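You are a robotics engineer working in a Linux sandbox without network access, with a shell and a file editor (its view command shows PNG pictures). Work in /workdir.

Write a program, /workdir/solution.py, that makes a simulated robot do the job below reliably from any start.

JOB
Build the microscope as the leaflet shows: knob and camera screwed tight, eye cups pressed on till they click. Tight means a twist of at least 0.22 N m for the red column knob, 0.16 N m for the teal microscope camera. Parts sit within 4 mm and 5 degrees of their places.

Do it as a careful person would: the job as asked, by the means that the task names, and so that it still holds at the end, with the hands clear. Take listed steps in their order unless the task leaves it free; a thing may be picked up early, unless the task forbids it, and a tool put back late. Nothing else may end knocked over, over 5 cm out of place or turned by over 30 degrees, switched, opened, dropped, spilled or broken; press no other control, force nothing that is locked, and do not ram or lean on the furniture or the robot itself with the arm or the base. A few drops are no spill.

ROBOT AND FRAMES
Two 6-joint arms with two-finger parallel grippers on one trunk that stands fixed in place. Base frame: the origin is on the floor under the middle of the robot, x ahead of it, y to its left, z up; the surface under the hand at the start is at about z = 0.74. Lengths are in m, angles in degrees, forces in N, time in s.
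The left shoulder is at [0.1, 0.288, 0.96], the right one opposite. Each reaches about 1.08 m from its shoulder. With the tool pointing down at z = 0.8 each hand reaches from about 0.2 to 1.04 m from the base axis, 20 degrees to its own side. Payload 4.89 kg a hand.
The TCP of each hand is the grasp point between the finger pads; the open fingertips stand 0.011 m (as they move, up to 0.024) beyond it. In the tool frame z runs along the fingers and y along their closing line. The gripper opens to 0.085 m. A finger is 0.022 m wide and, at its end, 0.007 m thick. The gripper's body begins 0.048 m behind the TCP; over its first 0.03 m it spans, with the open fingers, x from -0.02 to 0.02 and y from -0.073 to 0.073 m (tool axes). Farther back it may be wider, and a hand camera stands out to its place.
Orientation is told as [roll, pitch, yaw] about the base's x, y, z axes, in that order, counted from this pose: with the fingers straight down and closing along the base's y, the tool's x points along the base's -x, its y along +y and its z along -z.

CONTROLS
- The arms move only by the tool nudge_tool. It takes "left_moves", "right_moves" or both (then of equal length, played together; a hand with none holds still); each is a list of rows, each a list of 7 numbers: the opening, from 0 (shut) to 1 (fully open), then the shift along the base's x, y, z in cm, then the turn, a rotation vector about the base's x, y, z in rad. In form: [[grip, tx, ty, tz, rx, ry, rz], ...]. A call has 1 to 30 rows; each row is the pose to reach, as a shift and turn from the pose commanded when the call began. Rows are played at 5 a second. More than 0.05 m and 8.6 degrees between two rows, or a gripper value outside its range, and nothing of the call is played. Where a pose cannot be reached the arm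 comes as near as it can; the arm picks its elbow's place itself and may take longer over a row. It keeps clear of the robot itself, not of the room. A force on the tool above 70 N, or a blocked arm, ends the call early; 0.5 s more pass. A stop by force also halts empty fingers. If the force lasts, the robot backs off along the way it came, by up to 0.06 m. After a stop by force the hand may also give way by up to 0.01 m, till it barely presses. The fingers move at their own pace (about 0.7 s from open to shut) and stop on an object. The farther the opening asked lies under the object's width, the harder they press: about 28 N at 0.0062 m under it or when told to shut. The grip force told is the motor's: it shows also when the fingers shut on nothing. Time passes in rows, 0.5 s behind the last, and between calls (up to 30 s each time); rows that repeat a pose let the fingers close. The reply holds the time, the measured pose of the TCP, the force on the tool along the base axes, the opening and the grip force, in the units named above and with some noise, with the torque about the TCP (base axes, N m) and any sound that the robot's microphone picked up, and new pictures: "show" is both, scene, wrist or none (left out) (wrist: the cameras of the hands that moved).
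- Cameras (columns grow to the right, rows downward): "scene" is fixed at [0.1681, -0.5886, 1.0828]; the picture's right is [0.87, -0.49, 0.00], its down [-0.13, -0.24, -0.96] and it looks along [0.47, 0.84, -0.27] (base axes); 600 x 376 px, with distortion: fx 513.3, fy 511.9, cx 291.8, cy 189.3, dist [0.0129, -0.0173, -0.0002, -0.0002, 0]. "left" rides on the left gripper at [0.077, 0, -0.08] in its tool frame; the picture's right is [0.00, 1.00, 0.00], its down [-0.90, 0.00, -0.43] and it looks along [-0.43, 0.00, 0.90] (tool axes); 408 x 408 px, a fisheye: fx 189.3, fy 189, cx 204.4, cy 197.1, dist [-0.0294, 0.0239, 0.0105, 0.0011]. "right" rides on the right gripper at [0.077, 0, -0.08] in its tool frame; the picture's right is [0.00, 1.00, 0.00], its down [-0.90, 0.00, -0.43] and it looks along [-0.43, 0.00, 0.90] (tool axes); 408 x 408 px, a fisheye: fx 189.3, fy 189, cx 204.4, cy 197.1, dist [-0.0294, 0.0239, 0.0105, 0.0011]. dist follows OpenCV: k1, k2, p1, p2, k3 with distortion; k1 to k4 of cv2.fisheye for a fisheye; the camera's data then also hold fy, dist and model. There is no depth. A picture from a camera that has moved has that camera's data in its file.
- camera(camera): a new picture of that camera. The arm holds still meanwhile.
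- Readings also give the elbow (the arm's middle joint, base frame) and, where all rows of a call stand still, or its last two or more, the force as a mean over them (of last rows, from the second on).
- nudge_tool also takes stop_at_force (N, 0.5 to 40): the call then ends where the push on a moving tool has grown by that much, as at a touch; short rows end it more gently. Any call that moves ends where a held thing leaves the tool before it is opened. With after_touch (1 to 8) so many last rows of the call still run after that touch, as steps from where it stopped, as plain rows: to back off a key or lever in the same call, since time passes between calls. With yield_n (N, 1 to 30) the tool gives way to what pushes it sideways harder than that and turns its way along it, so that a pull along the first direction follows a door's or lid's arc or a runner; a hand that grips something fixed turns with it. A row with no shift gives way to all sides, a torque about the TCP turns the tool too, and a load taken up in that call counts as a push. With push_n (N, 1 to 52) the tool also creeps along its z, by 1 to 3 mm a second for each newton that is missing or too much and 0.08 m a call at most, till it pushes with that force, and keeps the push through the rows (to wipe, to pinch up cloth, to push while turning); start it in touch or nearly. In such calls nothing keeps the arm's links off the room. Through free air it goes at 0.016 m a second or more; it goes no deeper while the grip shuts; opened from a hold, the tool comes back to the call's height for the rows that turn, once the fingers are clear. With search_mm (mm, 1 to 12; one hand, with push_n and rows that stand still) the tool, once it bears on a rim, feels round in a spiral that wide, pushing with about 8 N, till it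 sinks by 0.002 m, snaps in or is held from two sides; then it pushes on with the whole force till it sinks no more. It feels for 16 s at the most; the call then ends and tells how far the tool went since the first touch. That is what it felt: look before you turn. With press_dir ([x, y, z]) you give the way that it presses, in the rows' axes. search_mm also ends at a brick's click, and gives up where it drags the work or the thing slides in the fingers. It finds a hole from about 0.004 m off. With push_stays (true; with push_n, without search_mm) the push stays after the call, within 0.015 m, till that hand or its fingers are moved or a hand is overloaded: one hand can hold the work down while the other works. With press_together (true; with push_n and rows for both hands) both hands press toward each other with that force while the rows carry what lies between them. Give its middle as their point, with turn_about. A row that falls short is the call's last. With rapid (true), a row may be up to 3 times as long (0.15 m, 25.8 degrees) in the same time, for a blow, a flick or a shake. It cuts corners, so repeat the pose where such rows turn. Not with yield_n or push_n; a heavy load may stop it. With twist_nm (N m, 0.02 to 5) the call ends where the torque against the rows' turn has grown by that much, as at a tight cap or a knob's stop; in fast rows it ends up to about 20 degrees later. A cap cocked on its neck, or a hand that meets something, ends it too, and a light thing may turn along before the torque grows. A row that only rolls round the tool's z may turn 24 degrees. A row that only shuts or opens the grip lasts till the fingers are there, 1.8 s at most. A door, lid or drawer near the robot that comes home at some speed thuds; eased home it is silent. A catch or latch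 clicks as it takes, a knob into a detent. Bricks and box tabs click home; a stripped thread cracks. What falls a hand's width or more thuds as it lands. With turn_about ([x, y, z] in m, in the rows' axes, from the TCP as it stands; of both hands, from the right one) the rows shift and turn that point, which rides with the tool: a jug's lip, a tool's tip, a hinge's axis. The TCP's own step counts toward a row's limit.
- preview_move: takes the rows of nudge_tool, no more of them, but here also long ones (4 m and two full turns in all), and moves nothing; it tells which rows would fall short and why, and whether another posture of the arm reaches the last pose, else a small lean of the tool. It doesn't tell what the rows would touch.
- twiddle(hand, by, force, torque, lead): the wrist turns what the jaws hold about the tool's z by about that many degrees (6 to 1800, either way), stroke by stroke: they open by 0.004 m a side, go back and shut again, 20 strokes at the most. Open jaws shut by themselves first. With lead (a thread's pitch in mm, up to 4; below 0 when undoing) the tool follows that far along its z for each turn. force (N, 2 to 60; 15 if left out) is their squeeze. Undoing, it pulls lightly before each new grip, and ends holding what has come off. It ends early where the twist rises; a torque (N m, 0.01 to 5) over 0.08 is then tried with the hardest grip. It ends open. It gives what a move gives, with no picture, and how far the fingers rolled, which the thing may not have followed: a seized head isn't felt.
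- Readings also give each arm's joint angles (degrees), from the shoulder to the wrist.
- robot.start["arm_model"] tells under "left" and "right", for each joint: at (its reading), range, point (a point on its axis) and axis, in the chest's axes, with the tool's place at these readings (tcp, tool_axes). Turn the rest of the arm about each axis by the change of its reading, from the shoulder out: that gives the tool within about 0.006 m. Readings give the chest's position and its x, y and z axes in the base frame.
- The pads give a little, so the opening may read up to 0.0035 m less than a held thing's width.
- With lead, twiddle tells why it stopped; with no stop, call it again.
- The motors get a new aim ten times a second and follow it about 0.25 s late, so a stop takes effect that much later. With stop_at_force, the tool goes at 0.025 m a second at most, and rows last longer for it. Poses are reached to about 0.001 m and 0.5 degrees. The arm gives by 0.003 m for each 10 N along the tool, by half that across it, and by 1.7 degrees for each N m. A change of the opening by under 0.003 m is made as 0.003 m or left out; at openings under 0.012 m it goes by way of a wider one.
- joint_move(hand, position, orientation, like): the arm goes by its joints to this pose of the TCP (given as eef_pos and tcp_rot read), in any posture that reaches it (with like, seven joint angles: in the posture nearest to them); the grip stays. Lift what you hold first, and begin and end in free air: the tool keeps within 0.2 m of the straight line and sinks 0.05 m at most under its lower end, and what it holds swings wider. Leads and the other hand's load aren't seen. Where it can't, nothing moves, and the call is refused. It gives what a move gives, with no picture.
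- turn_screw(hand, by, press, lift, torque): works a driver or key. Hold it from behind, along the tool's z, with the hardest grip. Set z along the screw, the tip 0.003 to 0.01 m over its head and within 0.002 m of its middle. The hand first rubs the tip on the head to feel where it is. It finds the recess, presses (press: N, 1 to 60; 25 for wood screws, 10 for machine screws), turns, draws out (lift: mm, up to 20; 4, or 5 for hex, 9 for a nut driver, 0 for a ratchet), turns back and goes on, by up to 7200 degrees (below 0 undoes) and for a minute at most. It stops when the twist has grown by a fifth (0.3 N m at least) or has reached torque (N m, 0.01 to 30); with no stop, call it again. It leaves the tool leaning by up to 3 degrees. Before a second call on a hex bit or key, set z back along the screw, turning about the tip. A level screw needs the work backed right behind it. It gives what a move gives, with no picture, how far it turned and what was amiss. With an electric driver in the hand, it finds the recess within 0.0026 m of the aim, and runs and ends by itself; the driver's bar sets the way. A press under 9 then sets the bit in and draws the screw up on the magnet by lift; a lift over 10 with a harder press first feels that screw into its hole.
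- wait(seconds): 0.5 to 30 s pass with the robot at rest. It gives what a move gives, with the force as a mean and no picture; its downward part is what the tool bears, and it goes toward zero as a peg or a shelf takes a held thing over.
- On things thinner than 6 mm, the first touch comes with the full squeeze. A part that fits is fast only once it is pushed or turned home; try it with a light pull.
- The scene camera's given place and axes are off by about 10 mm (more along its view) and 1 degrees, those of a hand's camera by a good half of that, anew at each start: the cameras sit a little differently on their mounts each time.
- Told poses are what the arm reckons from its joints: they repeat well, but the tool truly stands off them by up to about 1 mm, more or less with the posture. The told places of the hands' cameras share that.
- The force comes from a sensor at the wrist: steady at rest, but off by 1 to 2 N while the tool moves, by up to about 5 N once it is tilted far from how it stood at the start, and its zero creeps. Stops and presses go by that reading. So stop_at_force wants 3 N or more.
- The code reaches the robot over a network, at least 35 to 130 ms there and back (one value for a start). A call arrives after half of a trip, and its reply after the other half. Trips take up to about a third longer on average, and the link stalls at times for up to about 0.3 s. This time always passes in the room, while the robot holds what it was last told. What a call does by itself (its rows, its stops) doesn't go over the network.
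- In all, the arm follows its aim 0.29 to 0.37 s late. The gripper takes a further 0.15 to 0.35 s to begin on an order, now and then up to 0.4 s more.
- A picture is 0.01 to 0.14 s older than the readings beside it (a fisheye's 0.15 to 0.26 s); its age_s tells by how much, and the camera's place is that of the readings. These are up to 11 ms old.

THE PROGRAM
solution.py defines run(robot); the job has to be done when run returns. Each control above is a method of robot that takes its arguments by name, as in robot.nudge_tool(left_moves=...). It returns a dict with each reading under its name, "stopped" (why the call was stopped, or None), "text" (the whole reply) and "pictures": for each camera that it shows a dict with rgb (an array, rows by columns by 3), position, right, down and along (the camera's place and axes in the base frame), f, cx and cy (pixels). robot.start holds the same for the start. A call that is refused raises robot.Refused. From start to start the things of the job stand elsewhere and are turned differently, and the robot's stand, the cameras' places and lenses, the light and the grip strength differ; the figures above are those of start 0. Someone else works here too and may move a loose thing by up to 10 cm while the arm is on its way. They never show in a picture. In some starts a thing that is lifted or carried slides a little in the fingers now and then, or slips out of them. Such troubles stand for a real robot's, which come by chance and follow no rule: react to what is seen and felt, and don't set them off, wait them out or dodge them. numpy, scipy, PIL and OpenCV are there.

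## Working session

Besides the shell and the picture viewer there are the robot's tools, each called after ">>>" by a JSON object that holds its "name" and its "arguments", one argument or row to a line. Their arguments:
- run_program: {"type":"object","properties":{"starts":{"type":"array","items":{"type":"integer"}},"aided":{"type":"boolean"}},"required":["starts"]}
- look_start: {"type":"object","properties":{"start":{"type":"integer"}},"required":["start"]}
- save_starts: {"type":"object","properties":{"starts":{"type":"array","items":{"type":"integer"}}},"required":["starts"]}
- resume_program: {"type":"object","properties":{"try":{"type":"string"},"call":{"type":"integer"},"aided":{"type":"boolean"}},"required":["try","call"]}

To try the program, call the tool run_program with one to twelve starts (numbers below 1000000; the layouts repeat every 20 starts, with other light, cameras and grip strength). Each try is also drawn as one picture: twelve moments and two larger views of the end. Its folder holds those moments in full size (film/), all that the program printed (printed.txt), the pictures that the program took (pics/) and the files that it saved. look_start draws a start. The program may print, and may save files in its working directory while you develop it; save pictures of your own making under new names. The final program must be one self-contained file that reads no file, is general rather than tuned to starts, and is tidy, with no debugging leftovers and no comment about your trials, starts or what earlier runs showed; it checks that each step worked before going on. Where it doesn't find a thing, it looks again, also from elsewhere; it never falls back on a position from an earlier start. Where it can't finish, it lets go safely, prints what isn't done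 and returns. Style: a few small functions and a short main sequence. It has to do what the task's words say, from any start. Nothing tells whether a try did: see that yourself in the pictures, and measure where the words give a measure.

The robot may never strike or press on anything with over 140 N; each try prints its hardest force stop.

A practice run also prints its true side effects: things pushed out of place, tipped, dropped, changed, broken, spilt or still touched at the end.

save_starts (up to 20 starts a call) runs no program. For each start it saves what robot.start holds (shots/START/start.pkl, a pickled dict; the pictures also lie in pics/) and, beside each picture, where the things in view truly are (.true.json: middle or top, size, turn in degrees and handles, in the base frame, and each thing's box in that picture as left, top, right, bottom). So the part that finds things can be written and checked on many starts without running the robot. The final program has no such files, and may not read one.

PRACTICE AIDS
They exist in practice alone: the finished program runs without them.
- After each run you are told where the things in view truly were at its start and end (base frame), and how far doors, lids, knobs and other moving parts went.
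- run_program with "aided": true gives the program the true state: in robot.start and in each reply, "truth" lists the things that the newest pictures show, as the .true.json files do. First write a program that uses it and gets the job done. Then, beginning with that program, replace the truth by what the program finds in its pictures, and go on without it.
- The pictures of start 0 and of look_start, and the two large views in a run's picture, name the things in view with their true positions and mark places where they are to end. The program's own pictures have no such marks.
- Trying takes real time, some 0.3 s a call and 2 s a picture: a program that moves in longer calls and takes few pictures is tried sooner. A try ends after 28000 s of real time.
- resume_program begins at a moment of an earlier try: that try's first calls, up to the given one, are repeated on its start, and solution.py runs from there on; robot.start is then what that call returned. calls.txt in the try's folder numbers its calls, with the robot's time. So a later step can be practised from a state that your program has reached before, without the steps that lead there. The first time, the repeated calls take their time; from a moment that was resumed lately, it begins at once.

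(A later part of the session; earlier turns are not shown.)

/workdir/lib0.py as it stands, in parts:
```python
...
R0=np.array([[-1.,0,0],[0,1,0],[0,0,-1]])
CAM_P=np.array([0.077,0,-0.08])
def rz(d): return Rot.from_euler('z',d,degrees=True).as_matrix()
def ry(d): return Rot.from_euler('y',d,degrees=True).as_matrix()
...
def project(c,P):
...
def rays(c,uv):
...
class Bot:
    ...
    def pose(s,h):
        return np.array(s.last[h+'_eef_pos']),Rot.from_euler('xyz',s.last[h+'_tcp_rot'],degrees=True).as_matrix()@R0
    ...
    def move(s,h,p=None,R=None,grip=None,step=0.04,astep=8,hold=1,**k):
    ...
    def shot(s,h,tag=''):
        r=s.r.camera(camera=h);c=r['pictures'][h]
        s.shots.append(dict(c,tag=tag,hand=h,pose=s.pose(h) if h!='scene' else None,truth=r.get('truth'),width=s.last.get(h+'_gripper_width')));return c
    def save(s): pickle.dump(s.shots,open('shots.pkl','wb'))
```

>>> {"name": "run_program", "arguments": {
  "starts": [118]
}}

```text
start 118: the program ran to its end; ended at 39 s after 38 calls; force stops 0; side effects: none; picture: runs/004_start118/film.png
truly, at the start (base frame, m): microscope base middle [0.484, 0.399, 0.84], turned -92.0 degrees; white heat pad middle [0.712, 0.206, 0.744], turned -92.0 degrees; blue board holder middle [0.445, 0.679, 0.746], turned -147.0 degrees; beige jaw middle [0.705, 0.469, 0.752], turned -94.0 degrees; beige jaw middle [0.424, 0.56, 0.752], turned -116.0 degrees; long spacer middle [0.477, 0.265, 0.76], turned 158.0 degrees; ring light middle [0.76, 0.743, 0.754], turned 57.0 degrees; focus arm middle [0.659, 0.596, 0.765], turned 80.0 degrees; short spacer middle [0.413, 0.066, 0.751], turned 169.0 degrees; zoom body middle [0.586, 0.213, 0.782], turned -18.0 degrees; binocular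 head middle [0.667, 0.076, 0.77], turned -88.0 degrees; eyepiece middle [0.698, 0.404, 0.764], turned 146.0 degrees; eyepiece middle [0.709, 0.304, 0.764], turned 9.0 degrees; camera adapter middle [0.835, 0.096, 0.761], turned -72.0 degrees; red column knob middle [0.544, 0.069, 0.748], turned -16.0 degrees; rubber eye cup middle [0.779, 0.035, 0.747], turned 57.0 degrees
truly, at the end (base frame, m): microscope base middle [0.484, 0.399, 0.84], turned -92.0 degrees; white heat pad middle [0.712, 0.206, 0.744], turned -92.0 degrees; beige jaw middle [0.705, 0.469, 0.752], turned -94.0 degrees; beige jaw middle [0.424, 0.56, 0.752], turned -116.0 degrees; long spacer middle [0.477, 0.265, 0.76], turned 158.0 degrees; ring light middle [0.76, 0.743, 0.754], turned 57.0 degrees; focus arm middle [0.659, 0.596, 0.765], turned 80.0 degrees; short spacer middle [0.413, 0.066, 0.751], turned 169.0 degrees; zoom body middle [0.586, 0.213, 0.782], turned -18.0 degrees; binocular head middle [0.667, 0.076, 0.77], turned -88.0 degrees; eyepiece middle [0.698, 0.404, 0.764], turned 146.0 degrees; eyepiece middle [0.709, 0.304, 0.764], turned 9.0 degrees; camera adapter middle [0.835, 0.096, 0.761], turned -72.0 degrees; red column knob middle [0.544, 0.069, 0.748], turned -16.0 degrees; rubber eye cup middle [0.779, 0.035, 0.747], turned 57.0 degrees; rubber eye cup middle [0.55, -0.02, 0.747], turned 21.0 degrees
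```

```bash
cd /workdir; ls runs/004_start118 runs/004_start118/*/ | head -80; cat runs/004_start118/calls.txt | head -8 | cut -c1-300; cat > leaf.py <<'E'
from lib0 import *
S=pickle.load(open('runs/004_start118/shots.pkl','rb'))
A=np.array([0.813,0.609,0.74]);B=np.array([0.785,0.186,0.74]);Z=rz(-3.8);up=Z@np.array([0.5,0,0.866])
e=(B-A)/np.linalg.norm(B-A);k=0;rows=[]
for s in (0.245,0.15,0.06):
    fs=np.linspace(0.085,0.915,6);ims=[]
    if s==0.15: fs=fs[::-1]
    for f in fs:
        q=A+(B-A)*f+up*s
        u,v=np.meshgrid(np.arange(-0.05,0.05,1/5500),np.arange(0.06,-0.06,-1/5500))
        m=project(S[k],q+u[...,None]*e+v[...,None]*up).astype(np.float32)
        im=cv2.remap(S[k]['rgb'][:,:,::-1],m[...,0],m[...,1],cv2.INTER_LANCZOS4);k+=1
        ims.append(np.clip(im*1.3,0,255).astype(np.uint8))
    if s==0.15: ims=ims[::-1]
    rows.append(ims)
for i,r in enumerate(rows): cv2.imwrite(f'v/leaf{i}.png',np.vstack([np.hstack(r[:3]),np.hstack(r[3:])]))
E
python3 leaf.py
```

```text
runs/004_start118:
calls.txt
film
film.png
pics
printed.txt
shots.pkl
solution.py

runs/004_start118/film/:
00_0s.png
01_8s.png
02_8s.png
03_13s.png
04_19s.png
05_19s.png
06_25s.png
07_25s.png
08_30s.png
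09_36s.png
10_36s.png
11_39s.png

runs/004_start118/pics/:
000_left.json
000_left.png
000_right.json
000_right.png
000_scene.json
000_scene.png
005_left.json
005_left.png
007_left.json
007_left.png
009_left.json
009_left.png
012_left.json
012_left.png
014_left.json
014_left.png
016_left.json
016_left.png
019_left.json
019_left.png
021_left.json
021_left.png
023_left.json
023_left.png
026_left.json
026_left.png
028_left.json
028_left.png
030_left.json
030_left.png
033_left.json
033_left.png
035_left.json
035_left.png
037_left.json
037_left.png
040_left.json
040_left.png
042_left.json
042_left.png
044_left.json
044_left.png
1 2.8 s nudge_tool
2 4.3 s nudge_tool
3 8.0 s nudge_tool
4 8.1 s camera
5 9.8 s nudge_tool
6 9.9 s camera
7 11.7 s nudge_tool
8 11.7 s camera
```

View /workdir/v/leaf0.png

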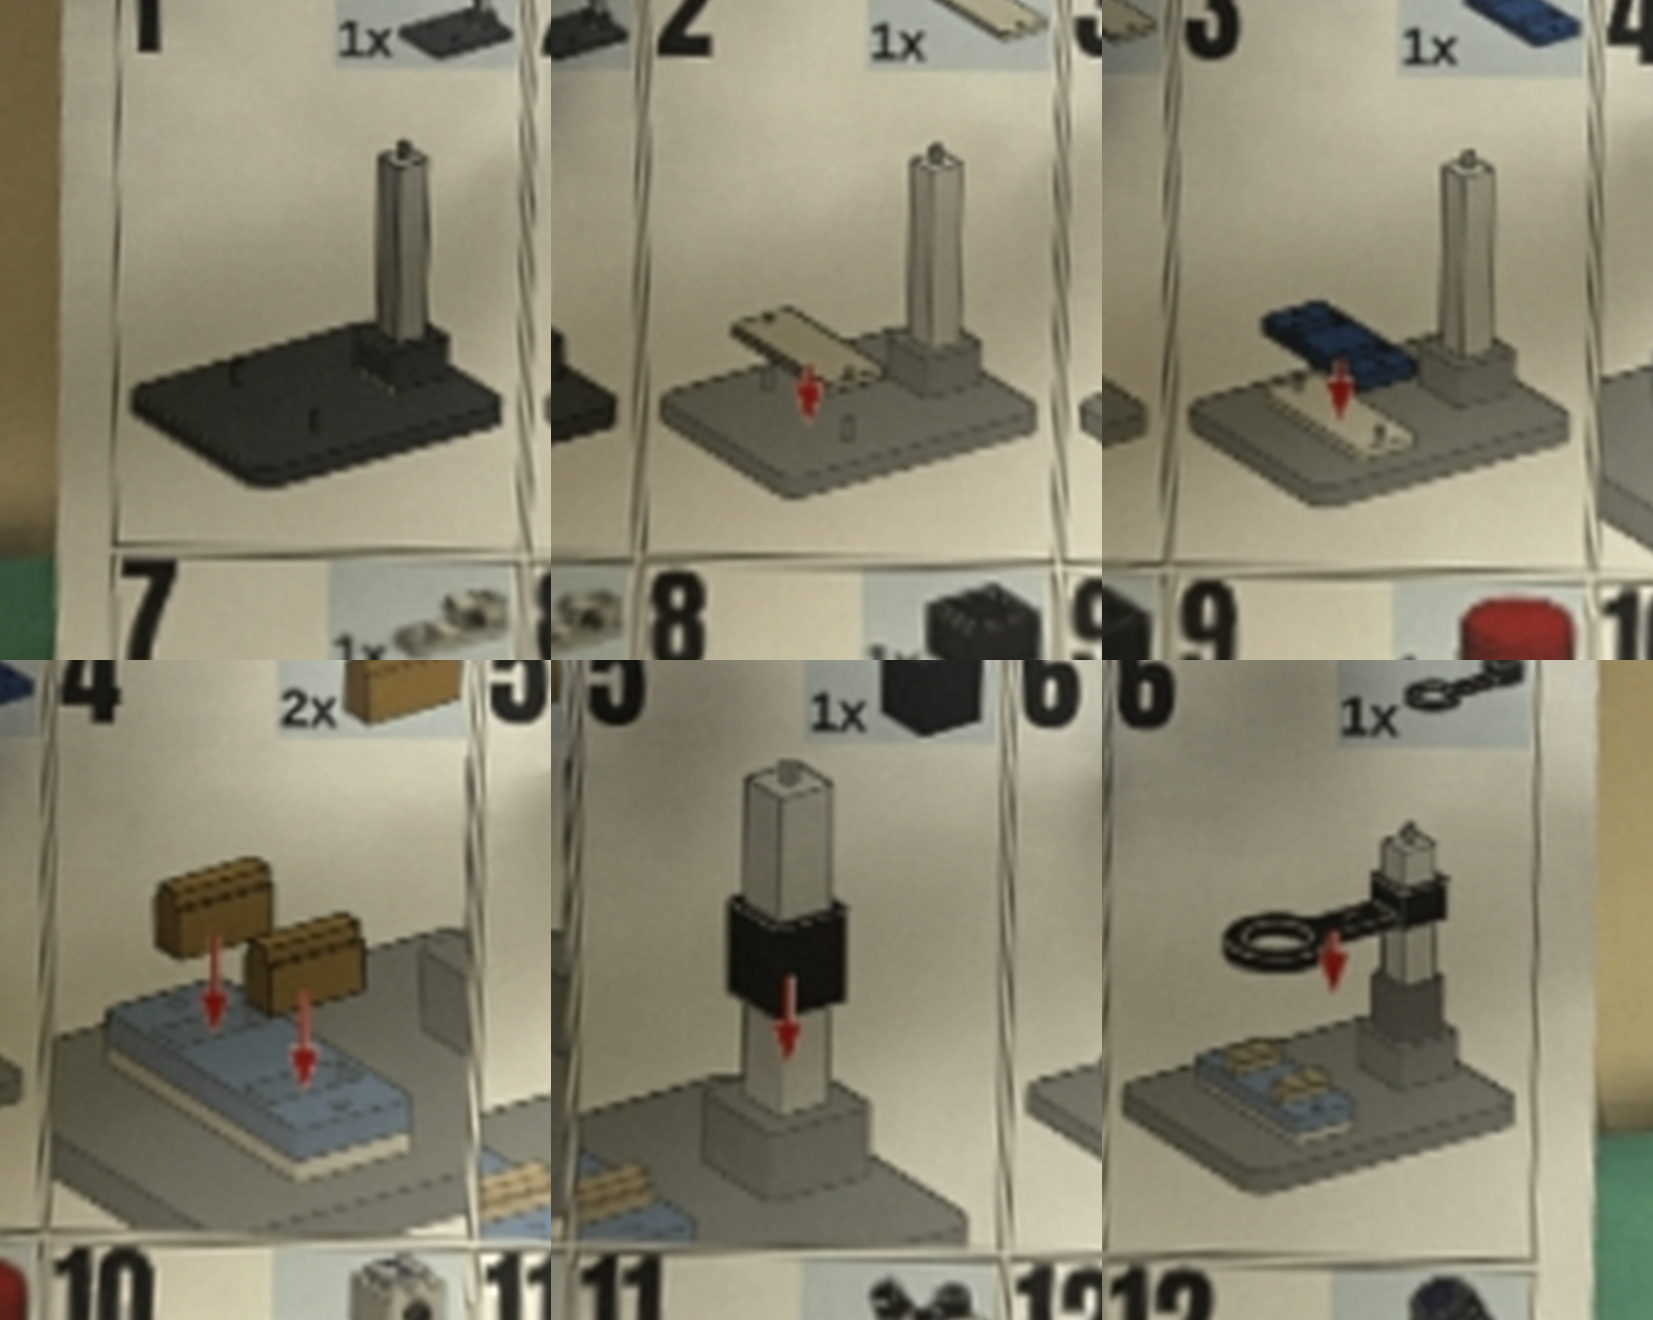

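View /workdir/v/leaf1.png

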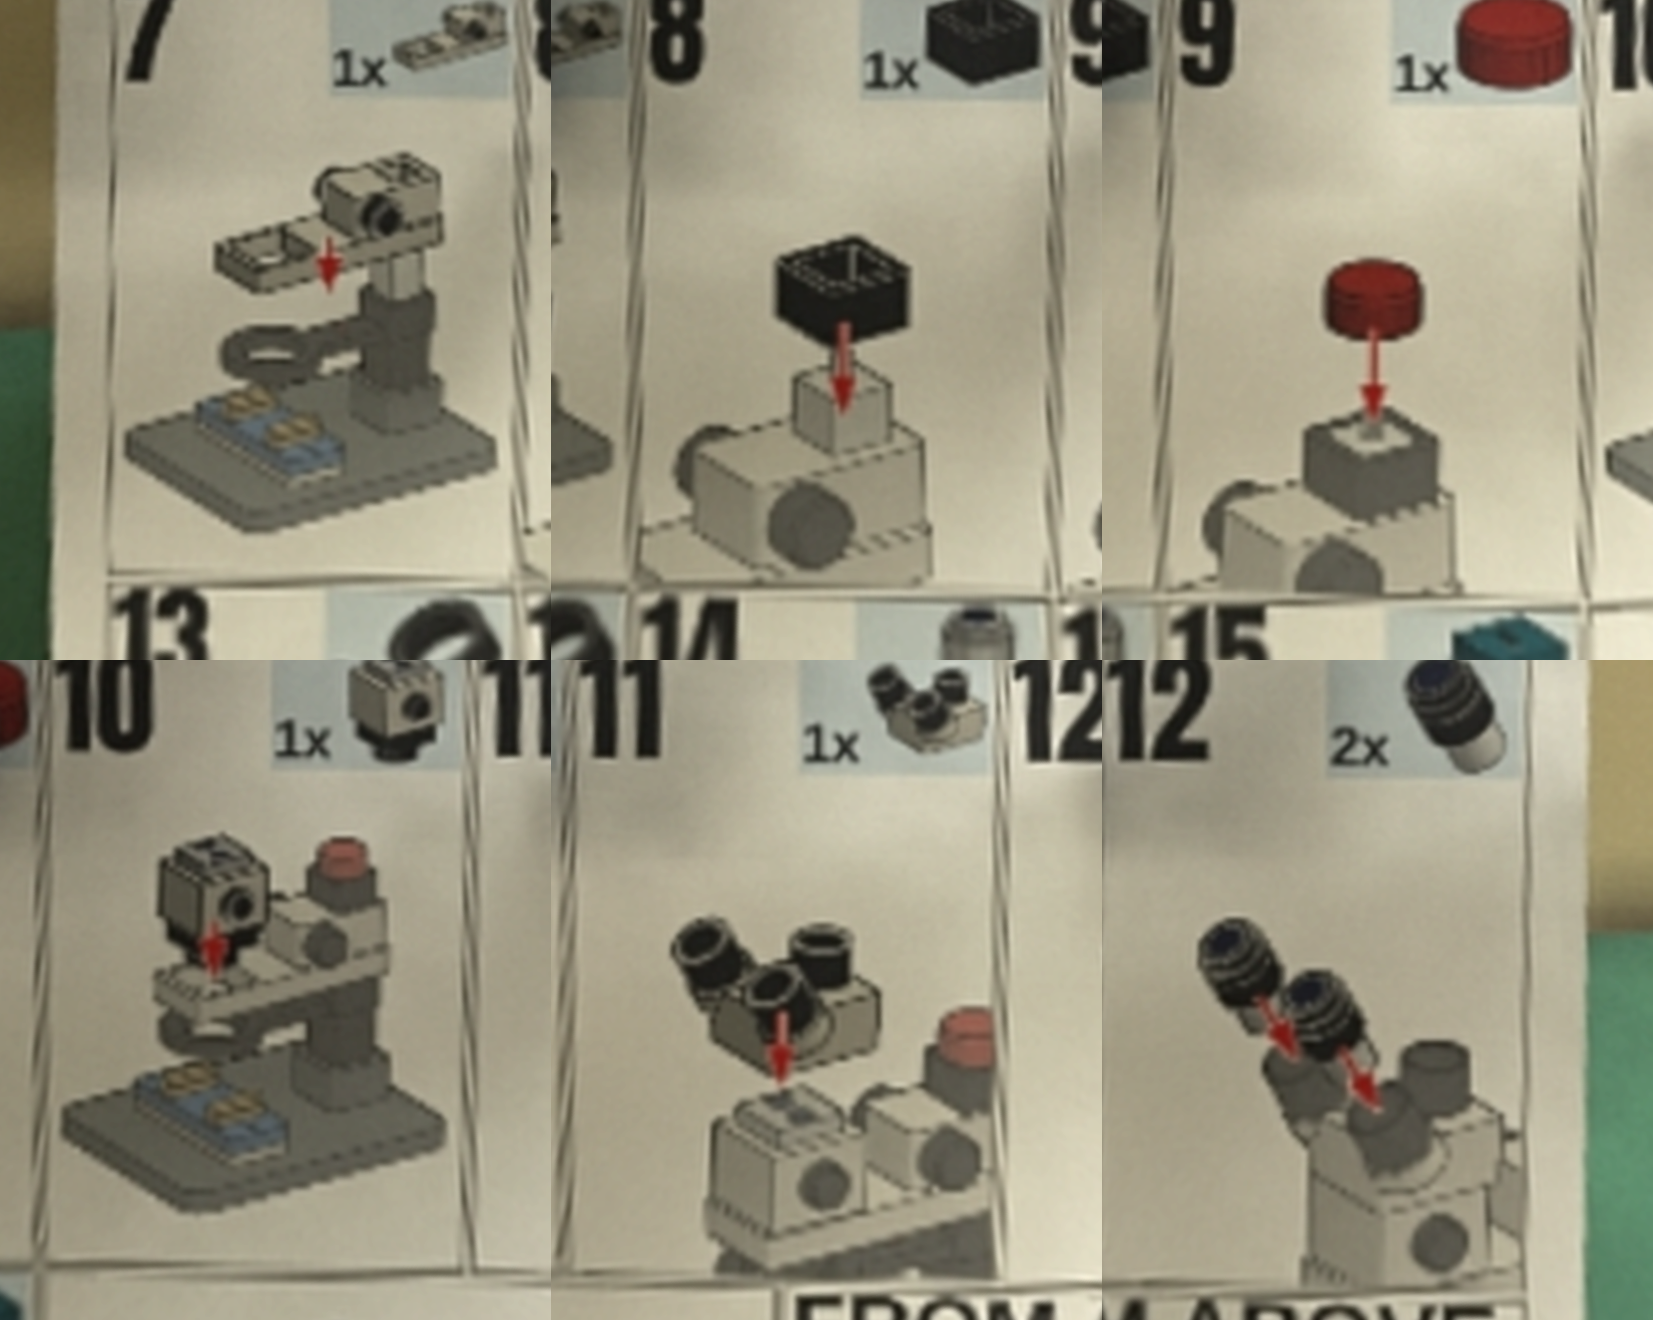

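View /workdir/v/leaf2.png

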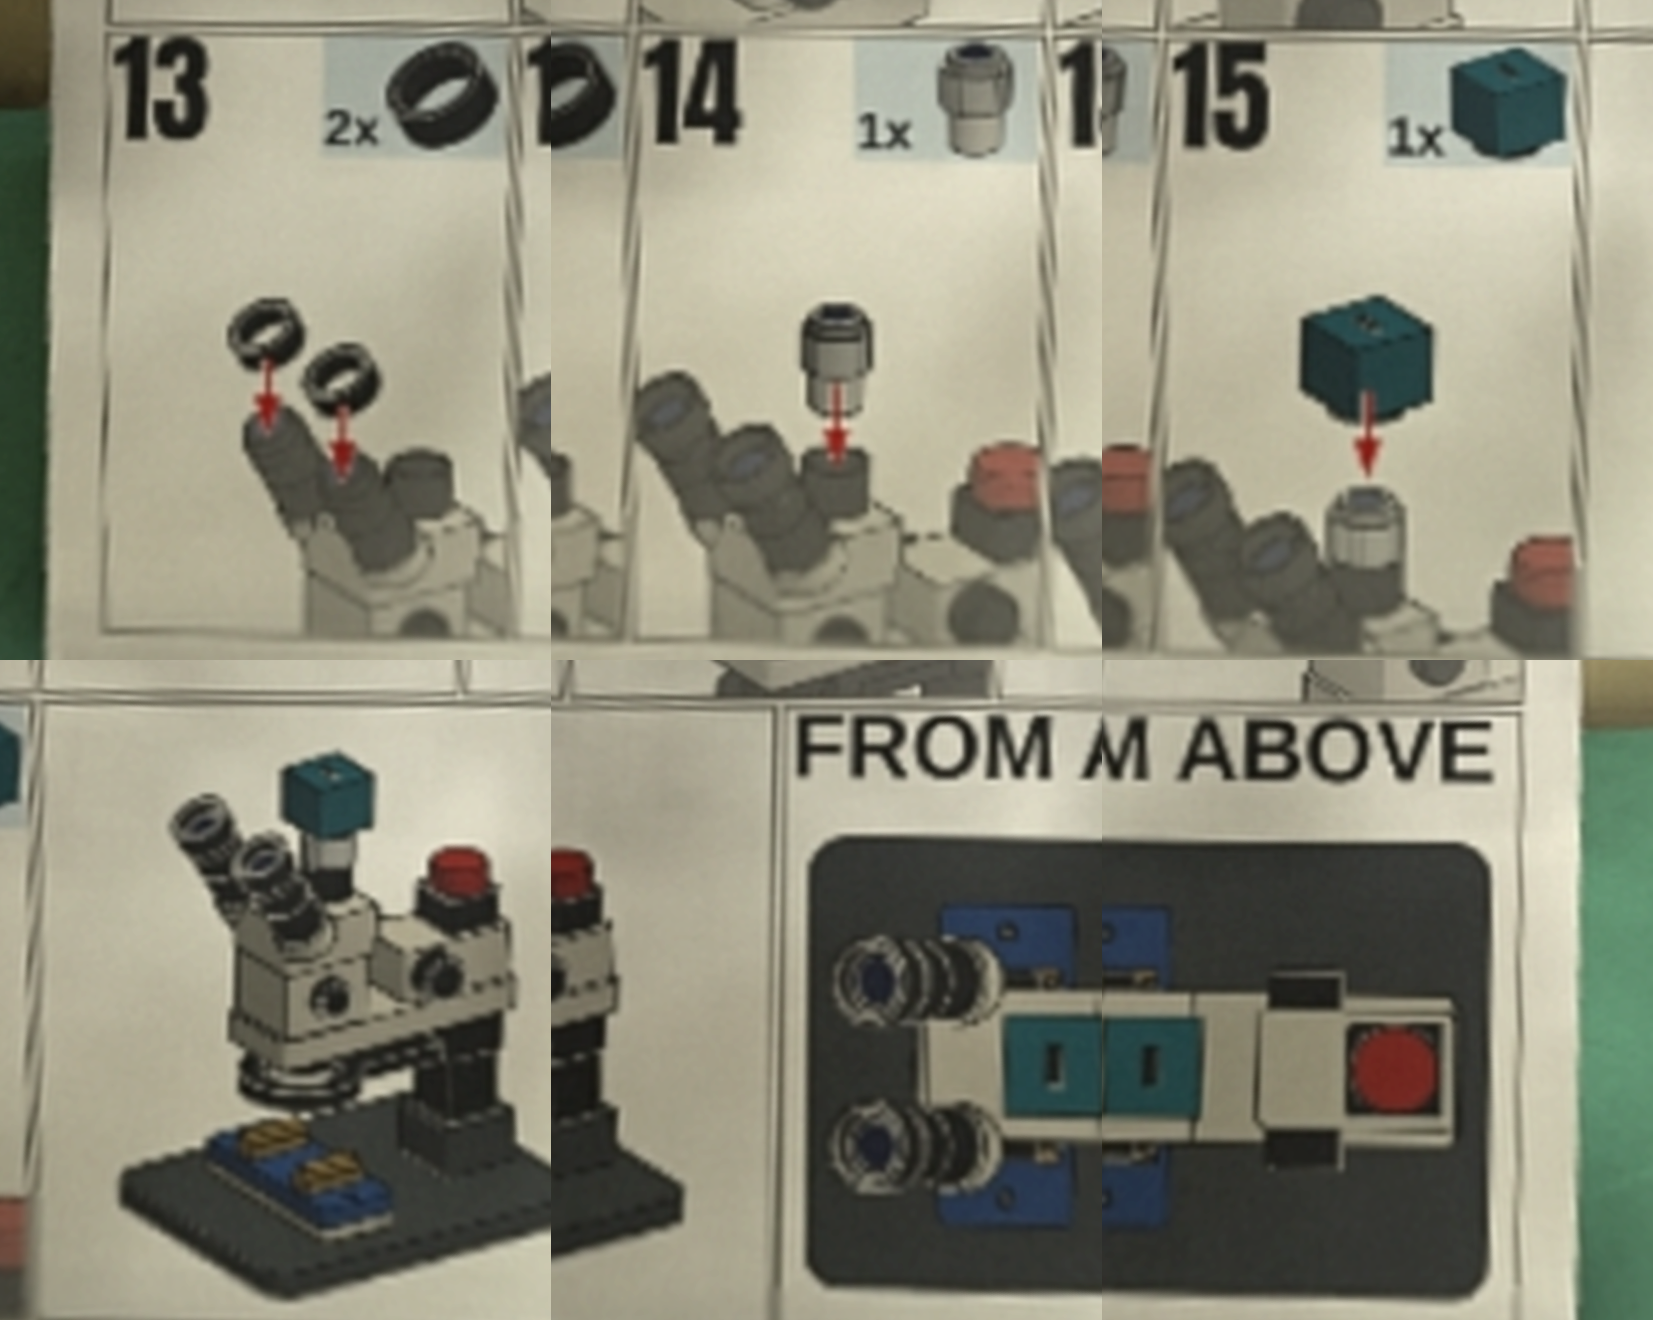

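```bash
cd /workdir; cat > t2.py <<'E'
OBJ=dict(pad=(0.712,0.206,-92,0.008,0.065),holder=(0.445,0.679,-147,0.012,0.065),jaw1=(0.705,0.469,-94,0.025,0.022),jaw2=(0.424,0.56,-116,0.025,0.022),
 long=(0.477,0.265,158,0.04,0.026),ring=(0.76,0.743,57,0.028,0.085),arm=(0.659,0.596,80,0.05,0.085),short=(0.413,0.066,169,0.022,0.026),zoom=(0.586,0.213,-18,0.084,0.045),
 head=(0.667,0.076,-88,0.06,0.06),eye1=(0.698,0.404,146,0.049,0.015),eye2=(0.709,0.304,9,0.049,0.015),adapter=(0.835,0.096,-72,0.043,0.015),knob=(0.544,0.069,-16,0.017,0.017),
 cup1=(0.779,0.035,57,0.015,0.017),cup2=(0.55,-0.02,21,0.015,0.017),cam=(0.495,0.135,0,0.045,0.03),col=(0.564,0.396,0,0.2,0.035),plate=(0.484,0.399,0,0.035,0.14))
def gp():
    P=[]
    for (x0,x1,y,z0,z1) in [(-.011,.011,.056,-.05,.013),(-.02,.02,.073,-.09,-.03),(-.05,.05,.05,-.28,-.09),(.04,.10,.02,-.125,-.07)]:
        g=np.stack(np.meshgrid(np.linspace(x0,x1,4),np.linspace(-y,y,9),np.linspace(z0,z1,7)),-1).reshape(-1,3);P.append(g)
    return np.vstack(P)
GP=gp()
def free(p,R):
    P=p+GP@R.T
    if P[:,2].min()<0.755 or P[:,1].max()>0.83: return False
    for o in OBJ.values():
        if np.any((np.hypot(P[:,0]-o[0],P[:,1]-o[1])<o[4]+0.012)&(P[:,2]<0.74+o[3]+0.012)): return False
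    if np.any((P[:,1]>0.16)&(P[:,1]<0.63)&(P[:,0]>0.775+0.066*(P[:,1]-0.186)+0.55*(P[:,2]-0.74))): return False
    if np.any((P[:,1]<-0.015)&(P[:,0]>0.6)&(P[:,2]<0.88)): return False
    W=p-0.242*R[:,2]
    if np.hypot(np.hypot(W[0]-0.06,W[1]-0.42)-0.1,W[2]-0.96)>0.78: return False
    return True
def run(robot):
    b=Bot(robot);h='left'
    b.move('right',[0.35,-0.45,1.1])
    for (x,y,z,yaw,pit) in [(0.5,0.5,1.05,0,0),(0.55,0.4,1.0,50,0),(0.55,0.35,1.0,100,0),(0.6,0.3,1.0,0,-15),(0.55,0.35,1.0,-50,10),(0.55,0.3,1.0,-100,0),(0.6,0.15,1.0,-30,0),(0.55,0.5,1.02,0,15)]:
        b.move(h,[x,y,z],rz(yaw)@ry(pit)@R0,hold=3);b.shot(h,'survey')
    cur=0
    for name in ['holder','jaw2','arm','ring','jaw1','eye1','pad','zoom','head','adapter','cup2','knob','short','cam','long','plate','col']:
        o=OBJ[name];T=np.array([o[0],o[1],0.74+o[3]*(0.6 if name!='col' else 0.93)])
        big=o[4]>0.04
        views=[(0,0)]+[(a,50) for a in (-100,-10,80)]
        if name in('head','zoom','arm','jaw2','col'): views+=[(35,62),(-55,62),(125,50)]
        for az,el in views:
            done=False
            for dist in np.arange(0.075 if not big else 0.1,0.2,0.01):
                for daz in (0,15,-15,30,-30):
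                    for pit in (-20,-30,-10,0):
                        if abs(el-(25.5-pit))>42: continue
                        Z=rz(az+daz);R=Z@ry(pit)@R0
                        C=T-Z@np.array([np.sin(np.radians(el)),0,-np.cos(np.radians(el))])*dist
                        p=C-R@CAM_P
                        if el-(25.5-pit)>8: continue
                        if all(free(p+[0,0,dz],R) for dz in np.arange(0,0.2,0.03)): done=True;break
                    if done:break
                if done:break
            if not done: print('no view',name,az,el);continue
            q,Rq=b.pose(h)
            b.move(h,[q[0],q[1],1.01],hold=0)
            b.move(h,[(q[0]+p[0])/2,(q[1]+p[1])/2,1.01],rz((cur+az+daz)/2)@ry(pit)@R0,hold=0);cur=az+daz
            b.move(h,[p[0],p[1],max(p[2],1.01)],R,hold=2)
            b.move(h,p,R,hold=3)
            b.shot(h,name);print(name,az+daz,el,round(dist,3),pit)
    b.save()
E
cat lib0.py t2.py > solution.py
```

```text
(no output)
```

>>> {"name": "run_program", "arguments": {
  "starts": [118]
}}

```text
start 118: the program ran to its end; ended at 682 s after 397 calls; force stops 0; side effects: none; picture: runs/005_start118/film.png
truly, at the start (base frame, m): microscope base middle [0.484, 0.399, 0.84], turned -92.0 degrees; white heat pad middle [0.712, 0.206, 0.744], turned -92.0 degrees; blue board holder middle [0.445, 0.679, 0.746], turned -147.0 degrees; beige jaw middle [0.705, 0.469, 0.752], turned -94.0 degrees; beige jaw middle [0.424, 0.56, 0.752], turned -116.0 degrees; long spacer middle [0.477, 0.265, 0.76], turned 158.0 degrees; ring light middle [0.76, 0.743, 0.754], turned 57.0 degrees; focus arm middle [0.659, 0.596, 0.765], turned 80.0 degrees; short spacer middle [0.413, 0.066, 0.751], turned 169.0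 degrees; zoom body middle [0.586, 0.213, 0.782], turned -18.0 degrees; binocular head middle [0.667, 0.076, 0.77], turned -88.0 degrees; eyepiece middle [0.698, 0.404, 0.764], turned 146.0 degrees; eyepiece middle [0.709, 0.304, 0.764], turned 9.0 degrees; camera adapter middle [0.835, 0.096, 0.761], turned -72.0 degrees; red column knob middle [0.544, 0.069, 0.748], turned -16.0 degrees; rubber eye cup middle [0.779, 0.035, 0.747], turned 57.0 degrees
truly, at the end (base frame, m): microscope base middle [0.484, 0.399, 0.84], turned -92.0 degrees; white heat pad middle [0.712, 0.206, 0.744], turned -92.0 degrees; blue board holder middle [0.445, 0.679, 0.746], turned -147.0 degrees; beige jaw middle [0.705, 0.469, 0.752], turned -94.0 degrees; beige jaw middle [0.424, 0.56, 0.752], turned -116.0 degrees; long spacer middle [0.477, 0.265, 0.76], turned 158.0 degrees; ring light middle [0.76, 0.743, 0.754], turned 57.0 degrees; focus arm middle [0.659, 0.596, 0.765], turned 80.0 degrees; short spacer middle [0.413, 0.066, 0.751], turned 169.0 degrees; zoom body middle [0.586, 0.213, 0.782], turned -18.0 degrees; binocular head middle [0.667, 0.076, 0.77], turned -88.0 degrees; eyepiece middle [0.698, 0.404, 0.764], turned 146.0 degrees; eyepiece middle [0.709, 0.304, 0.764], turned 9.0 degrees; camera adapter middle [0.835, 0.096, 0.761], turned -72.0 degrees; red column knob middle [0.544, 0.069, 0.748], turned -16.0 degrees; rubber eye cup middle [0.779, 0.035, 0.747], turned 57.0 degrees
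holder 0 0 0.1 -10
holder -100 50 0.13 -20
holder -10 50 0.11 -30
holder 80 50 0.11 -30
jaw2 30 0 0.095 -10
jaw2 -100 50 0.125 -30
jaw2 -10 50 0.125 -30
jaw2 80 50 0.115 -30
jaw2 35 62 0.175 -30
jaw2 -55 62 0.155 -30
jaw2 125 50 0.115 -30
arm 0 0 0.12 -10
arm -100 50 0.13 -30
arm -10 50 0.13 -30
arm 80 50 0.13 -30
arm 35 62 0.17 -30
arm -55 62 0.17 -30
arm 125 50 0.13 -30
stopped stopped in row 10 (left hand): the arm was blocked; the commanded pose is now the measured one
stopped stopped in row 3 (left hand): the arm was blocked (forearm on something outside); the commanded pose is now the measured one
ring 0 0 0.11 -10
no view ring -100 50
stopped stopped in row 3 (left hand): the arm was blocked; the commanded pose is now the measured one
stopped stopped in row 3 (left hand): the arm was blocked (forearm on something outside); the commanded pose is now the measured one
stopped stopped in row 3 (left hand): the arm was blocked (forearm on something outside); the commanded pose is now the measured one
ring -10 50 0.12 -30
stopped stopped in row 2 (left hand): the arm was blocked; the commanded pose is now the measured one
ring 80 50 0.12 -30
jaw1 0 0 0.095 -10
jaw1 -100 50 0.115 -30
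jaw1 -40 50 0.135 -30
jaw1 110 50 0.115 -30
eye1 0 0 0.075 -10
eye1 -100 50 0.075 -30
no view eye1 -10 50
eye1 80 50 0.125 -30
pad 0 0 0.14 0
pad -130 50 0.11 -30
pad -10 50 0.17 -20
pad 95 50 0.14 -30
zoom 0 0 0.1 -10
zoom -115 50 0.15 -30
zoom -10 50 0.15 -30
zoom 80 50 0.15 -30
zoom 35 62 0.19 -30
zoom -40 62 0.19 -30
zoom 125 50 0.15 -30
head 0 0 0.1 -10
head -100 50 0.13 -30
head -10 50 0.13 -30
head 80 50 0.19 -20
head 5 62 0.18 -30
head -55 62 0.18 -30
head 155 50 0.13 -30
no view adapter 0 0
no view adapter -100 50
adapter 20 50 0.125 -30
no view adapter 80 50
no view cup2 0 0
cup2 -70 50 0.145 -20
cup2 -10 50 0.095 -30
cup2 50 50 0.155 -20
knob 0 0 0.145 -10
knob -70 50 0.155 -20
knob 5 50 0.095 -30
knob 65 50 0.155 -20
short -30 0 0.095 -10
short -100 50 0.115 -30
short -10 50 0.115 -30
short 80 50 0.115 -30
cam -30 0 0.115 -10
cam -100 50 0.125 -30
cam -10 50 0.125 -30
cam 80 50 0.125 -30
long 0 0 0.155 -10
long -85 50 0.125 -30
long -10 50 0.125 -30
long 110 50 0.125 -30
no view plate 0 0
plate -70 50 0.17 -20
plate -10 50 0.12 -30
plate 50 50 0.15 -20
col 0 0 0.075 -10
col -100 50 0.115 -30
col -10 50 0.115 -30
col 80 50 0.115 -30
col 35 62 0.165 -30
col -55 62 0.165 -30
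col 125 50 0.115 -30
```

```bash
cd /workdir; ls runs; cat runs/005*/printed.txt | tr '\n' ';'
```

```text
002_start12
004_start118
005_start118
holder 0 0 0.1 -10;holder -100 50 0.13 -20;holder -10 50 0.11 -30;holder 80 50 0.11 -30;jaw2 30 0 0.095 -10;jaw2 -100 50 0.125 -30;jaw2 -10 50 0.125 -30;jaw2 80 50 0.115 -30;jaw2 35 62 0.175 -30;jaw2 -55 62 0.155 -30;jaw2 125 50 0.115 -30;arm 0 0 0.12 -10;arm -100 50 0.13 -30;arm -10 50 0.13 -30;arm 80 50 0.13 -30;arm 35 62 0.17 -30;arm -55 62 0.17 -30;arm 125 50 0.13 -30;stopped stopped in row 10 (left hand): the arm was blocked; the commanded pose is now the measured one;stopped stopped in row 3 (left hand): the arm was blocked (forearm on something outside); the commanded pose is now the measured one;ring 0 0 0.11 -10;no view ring -100 50;stopped stopped in row 3 (left hand): the arm was blocked; the commanded pose is now the measured one;stopped stopped in row 3 (left hand): the arm was blocked (forearm on something outside); the commanded pose is now the measured one;stopped stopped in row 3 (left hand): the arm was blocked (forearm on something outside); the commanded pose is now the measured one;ring -10 50 0.12 -30;stopped stopped in row 2 (left hand): the arm was blocked; the commanded pose is now the measured one;ring 80 50 0.12 -30;jaw1 0 0 0.095 -10;jaw1 -100 50 0.115 -30;jaw1 -40 50 0.135 -30;jaw1 110 50 0.115 -30;eye1 0 0 0.075 -10;eye1 -100 50 0.075 -30;no view eye1 -10 50;eye1 80 50 0.125 -30;pad 0 0 0.14 0;pad -130 50 0.11 -30;pad -10 50 0.17 -20;pad 95 50 0.14 -30;zoom 0 0 0.1 -10;zoom -115 50 0.15 -30;zoom -10 50 0.15 -30;zoom 80 50 0.15 -30;zoom 35 62 0.19 -30;zoom -40 62 0.19 -30;zoom 125 50 0.15 -30;head 0 0 0.1 -10;head -100 50 0.13 -30;head -10 50 0.13 -30;head 80 50 0.19 -20;head 5 62 0.18 -30;head -55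 62 0.18 -30;head 155 50 0.13 -30;no view adapter 0 0;no view adapter -100 50;adapter 20 50 0.125 -30;no view adapter 80 50;no view cup2 0 0;cup2 -70 50 0.145 -20;cup2 -10 50 0.095 -30;cup2 50 50 0.155 -20;knob 0 0 0.145 -10;knob -70 50 0.155 -20;knob 5 50 0.095 -30;knob 65 50 0.155 -20;short -30 0 0.095 -10;short -100 50 0.115 -30;short -10 50 0.115 -30;short 80 50 0.115 -30;cam -30 0 0.115 -10;cam -100 50 0.125 -30;cam -10 50 0.125 -30;cam 80 50 0.125 -30;long 0 0 0.155 -10;long -85 50 0.125 -30;long -10 50 0.125 -30;long 110 50 0.125 -30;no view plate 0 0;plate -70 50 0.17 -20;plate -10 50 0.12 -30;plate 50 50 0.15 -20;col 0 0 0.075 -10;col -100 50 0.115 -30;col -10 50 0.115 -30;col 80 50 0.115 -30;col 35 62 0.165 -30;col -55 62 0.165 -30;col 125 50 0.115 -30;
```

```bash
cd /workdir; cat > vw.py <<'E'
from lib0 import *
import sys
exec(open('/workdir/t2.py').read().split('def gp')[0])
def vcam(c,T,half,n=500):
    a=T-c['position'];d=np.linalg.norm(a);a=a/d
    r=np.cross(a,[0,0,1.]) if abs(a[2])<0.95 else np.cross(a,[1.,0,0])*-1*np.sign(1)
    r/=np.linalg.norm(r);dn=np.cross(a,r)
    return dict(position=c['position'],right=r,down=dn,along=a,f=n/2*d/half,fy=n/2*d/half,cx=n/2,cy=n/2,model='radial',dist=np.zeros(5),n=n)
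def warp(c,v,gain=1):
    n=v['n'];u,w=np.meshgrid(np.arange(n),np.arange(n))
    m=project(c,c['position']+rays(v,np.stack([u,w],-1))).astype(np.float32)
    im=cv2.remap(np.ascontiguousarray(c['rgb'][:,:,::-1]),m[...,0],m[...,1],cv2.INTER_CUBIC)
    return np.clip(255*(im/255.)**(1/gain),0,255).astype(np.uint8)
def grid(ims,k):
    ims=list(ims)
    while len(ims)%k: ims.append(np.zeros_like(ims[0]))
    return np.vstack([np.hstack(ims[i:i+k]) for i in range(0,len(ims),k)])
if __name__=='__main__':
    S=pickle.load(open('runs/005_start118/shots.pkl','rb'));ims=[]
    for name in sys.argv[1:]:
        o=OBJ[name]
        for c in S:
            if c['tag']==name:
                ims.append(warp(c,vcam(c,np.array([o[0],o[1],0.74+o[3]*(0.5 if name!='col' else 0.93)]),np.hypot(o[4],o[3]/2 if name!='col' else 0)*1.15+0.004,440),1.4))
    cv2.imwrite('v/t.png',grid(ims,4))
E
python3 vw.py head zoom
```

```text
(no output)
```

View /workdir/v/t.png

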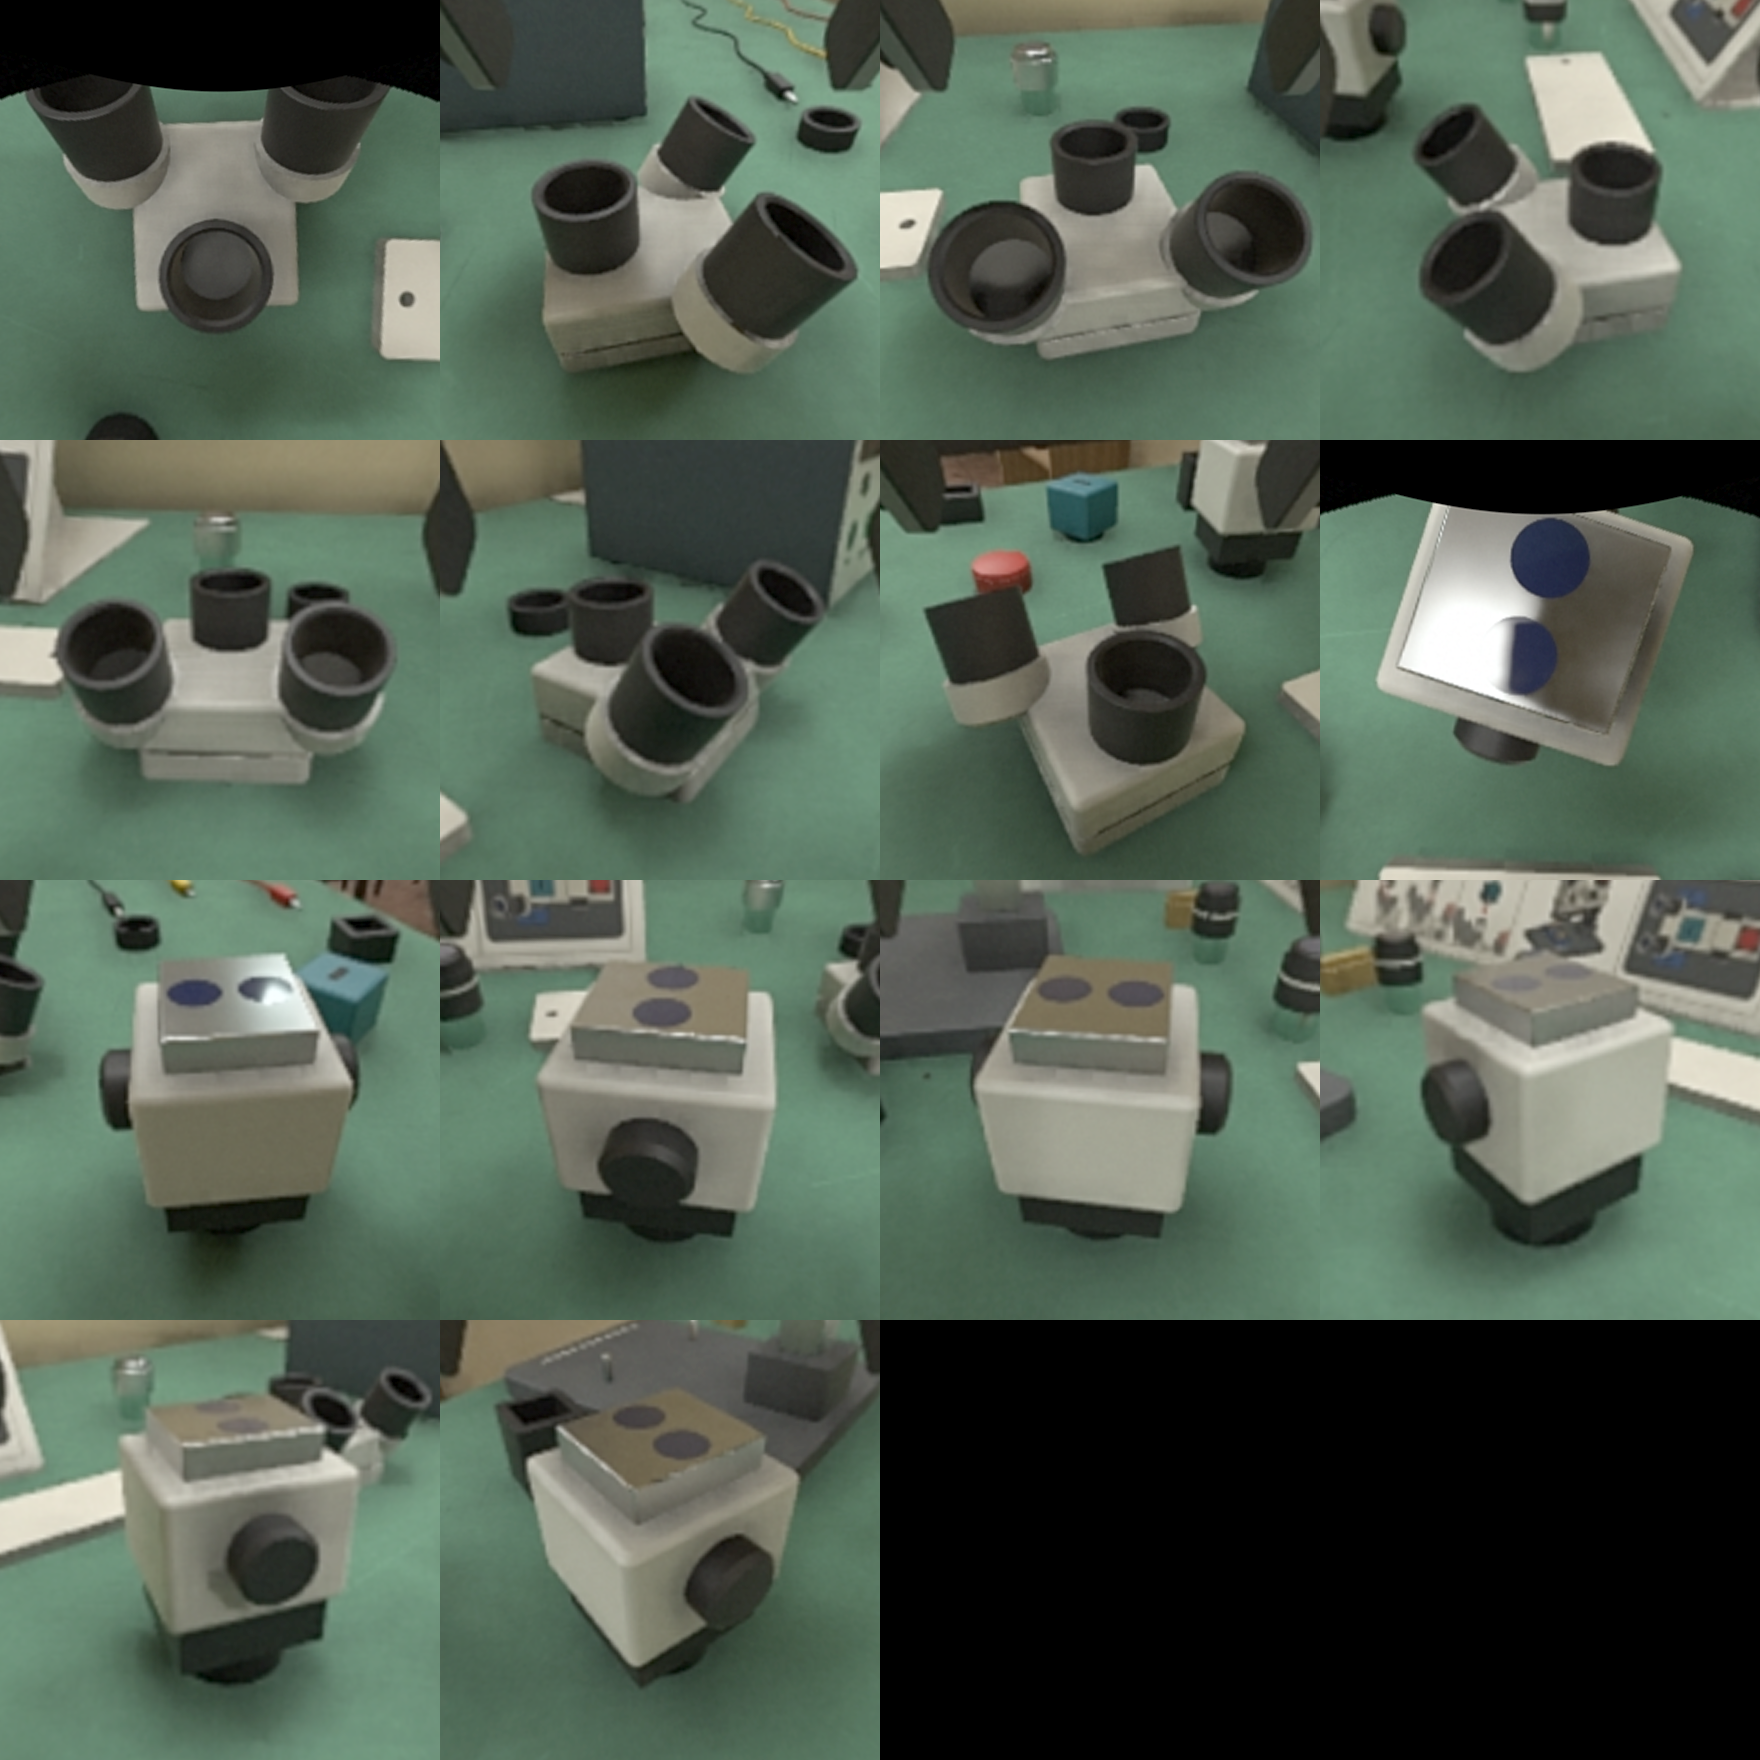

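```bash
cd /workdir; python3 vw.py arm jaw2 jaw1 holder ring; python3 -c "
import cv2
a=cv2.imread('v/t.png');a=a[:]; 
ims=[a[i*440:(i+1)*440,j*440:(j+1)*440] for i in range(a.shape[0]//440) for j in range(4)]
from vw import grid
keep=[0,1,2,3,4,6,7,8,9,10,14,15,18,19,20,21,22,23,24,13]
cv2.imwrite('v/t.png',grid([cv2.resize(ims[k],(380,380),interpolation=cv2.INTER_AREA) for k in keep],5))"
cp v/t.png v/t1.png; python3 vw.py eye1 adapter cup2 knob short cam long col plate;  python3 -c "
import cv2
a=cv2.imread('v/t.png')
ims=[a[i*440:(i+1)*440,j*440:(j+1)*440] for i in range(a.shape[0]//440) for j in range(4)]
from vw import grid
keep=[0,1,2,3,4,5,7,9,11,12,15,16,17,19,20,23,24,26,31,32]
cv2.imwrite('v/t.png',grid([cv2.resize(ims[k],(380,380),interpolation=cv2.INTER_AREA) for k in keep],5))"
```

```text
(no output)
```

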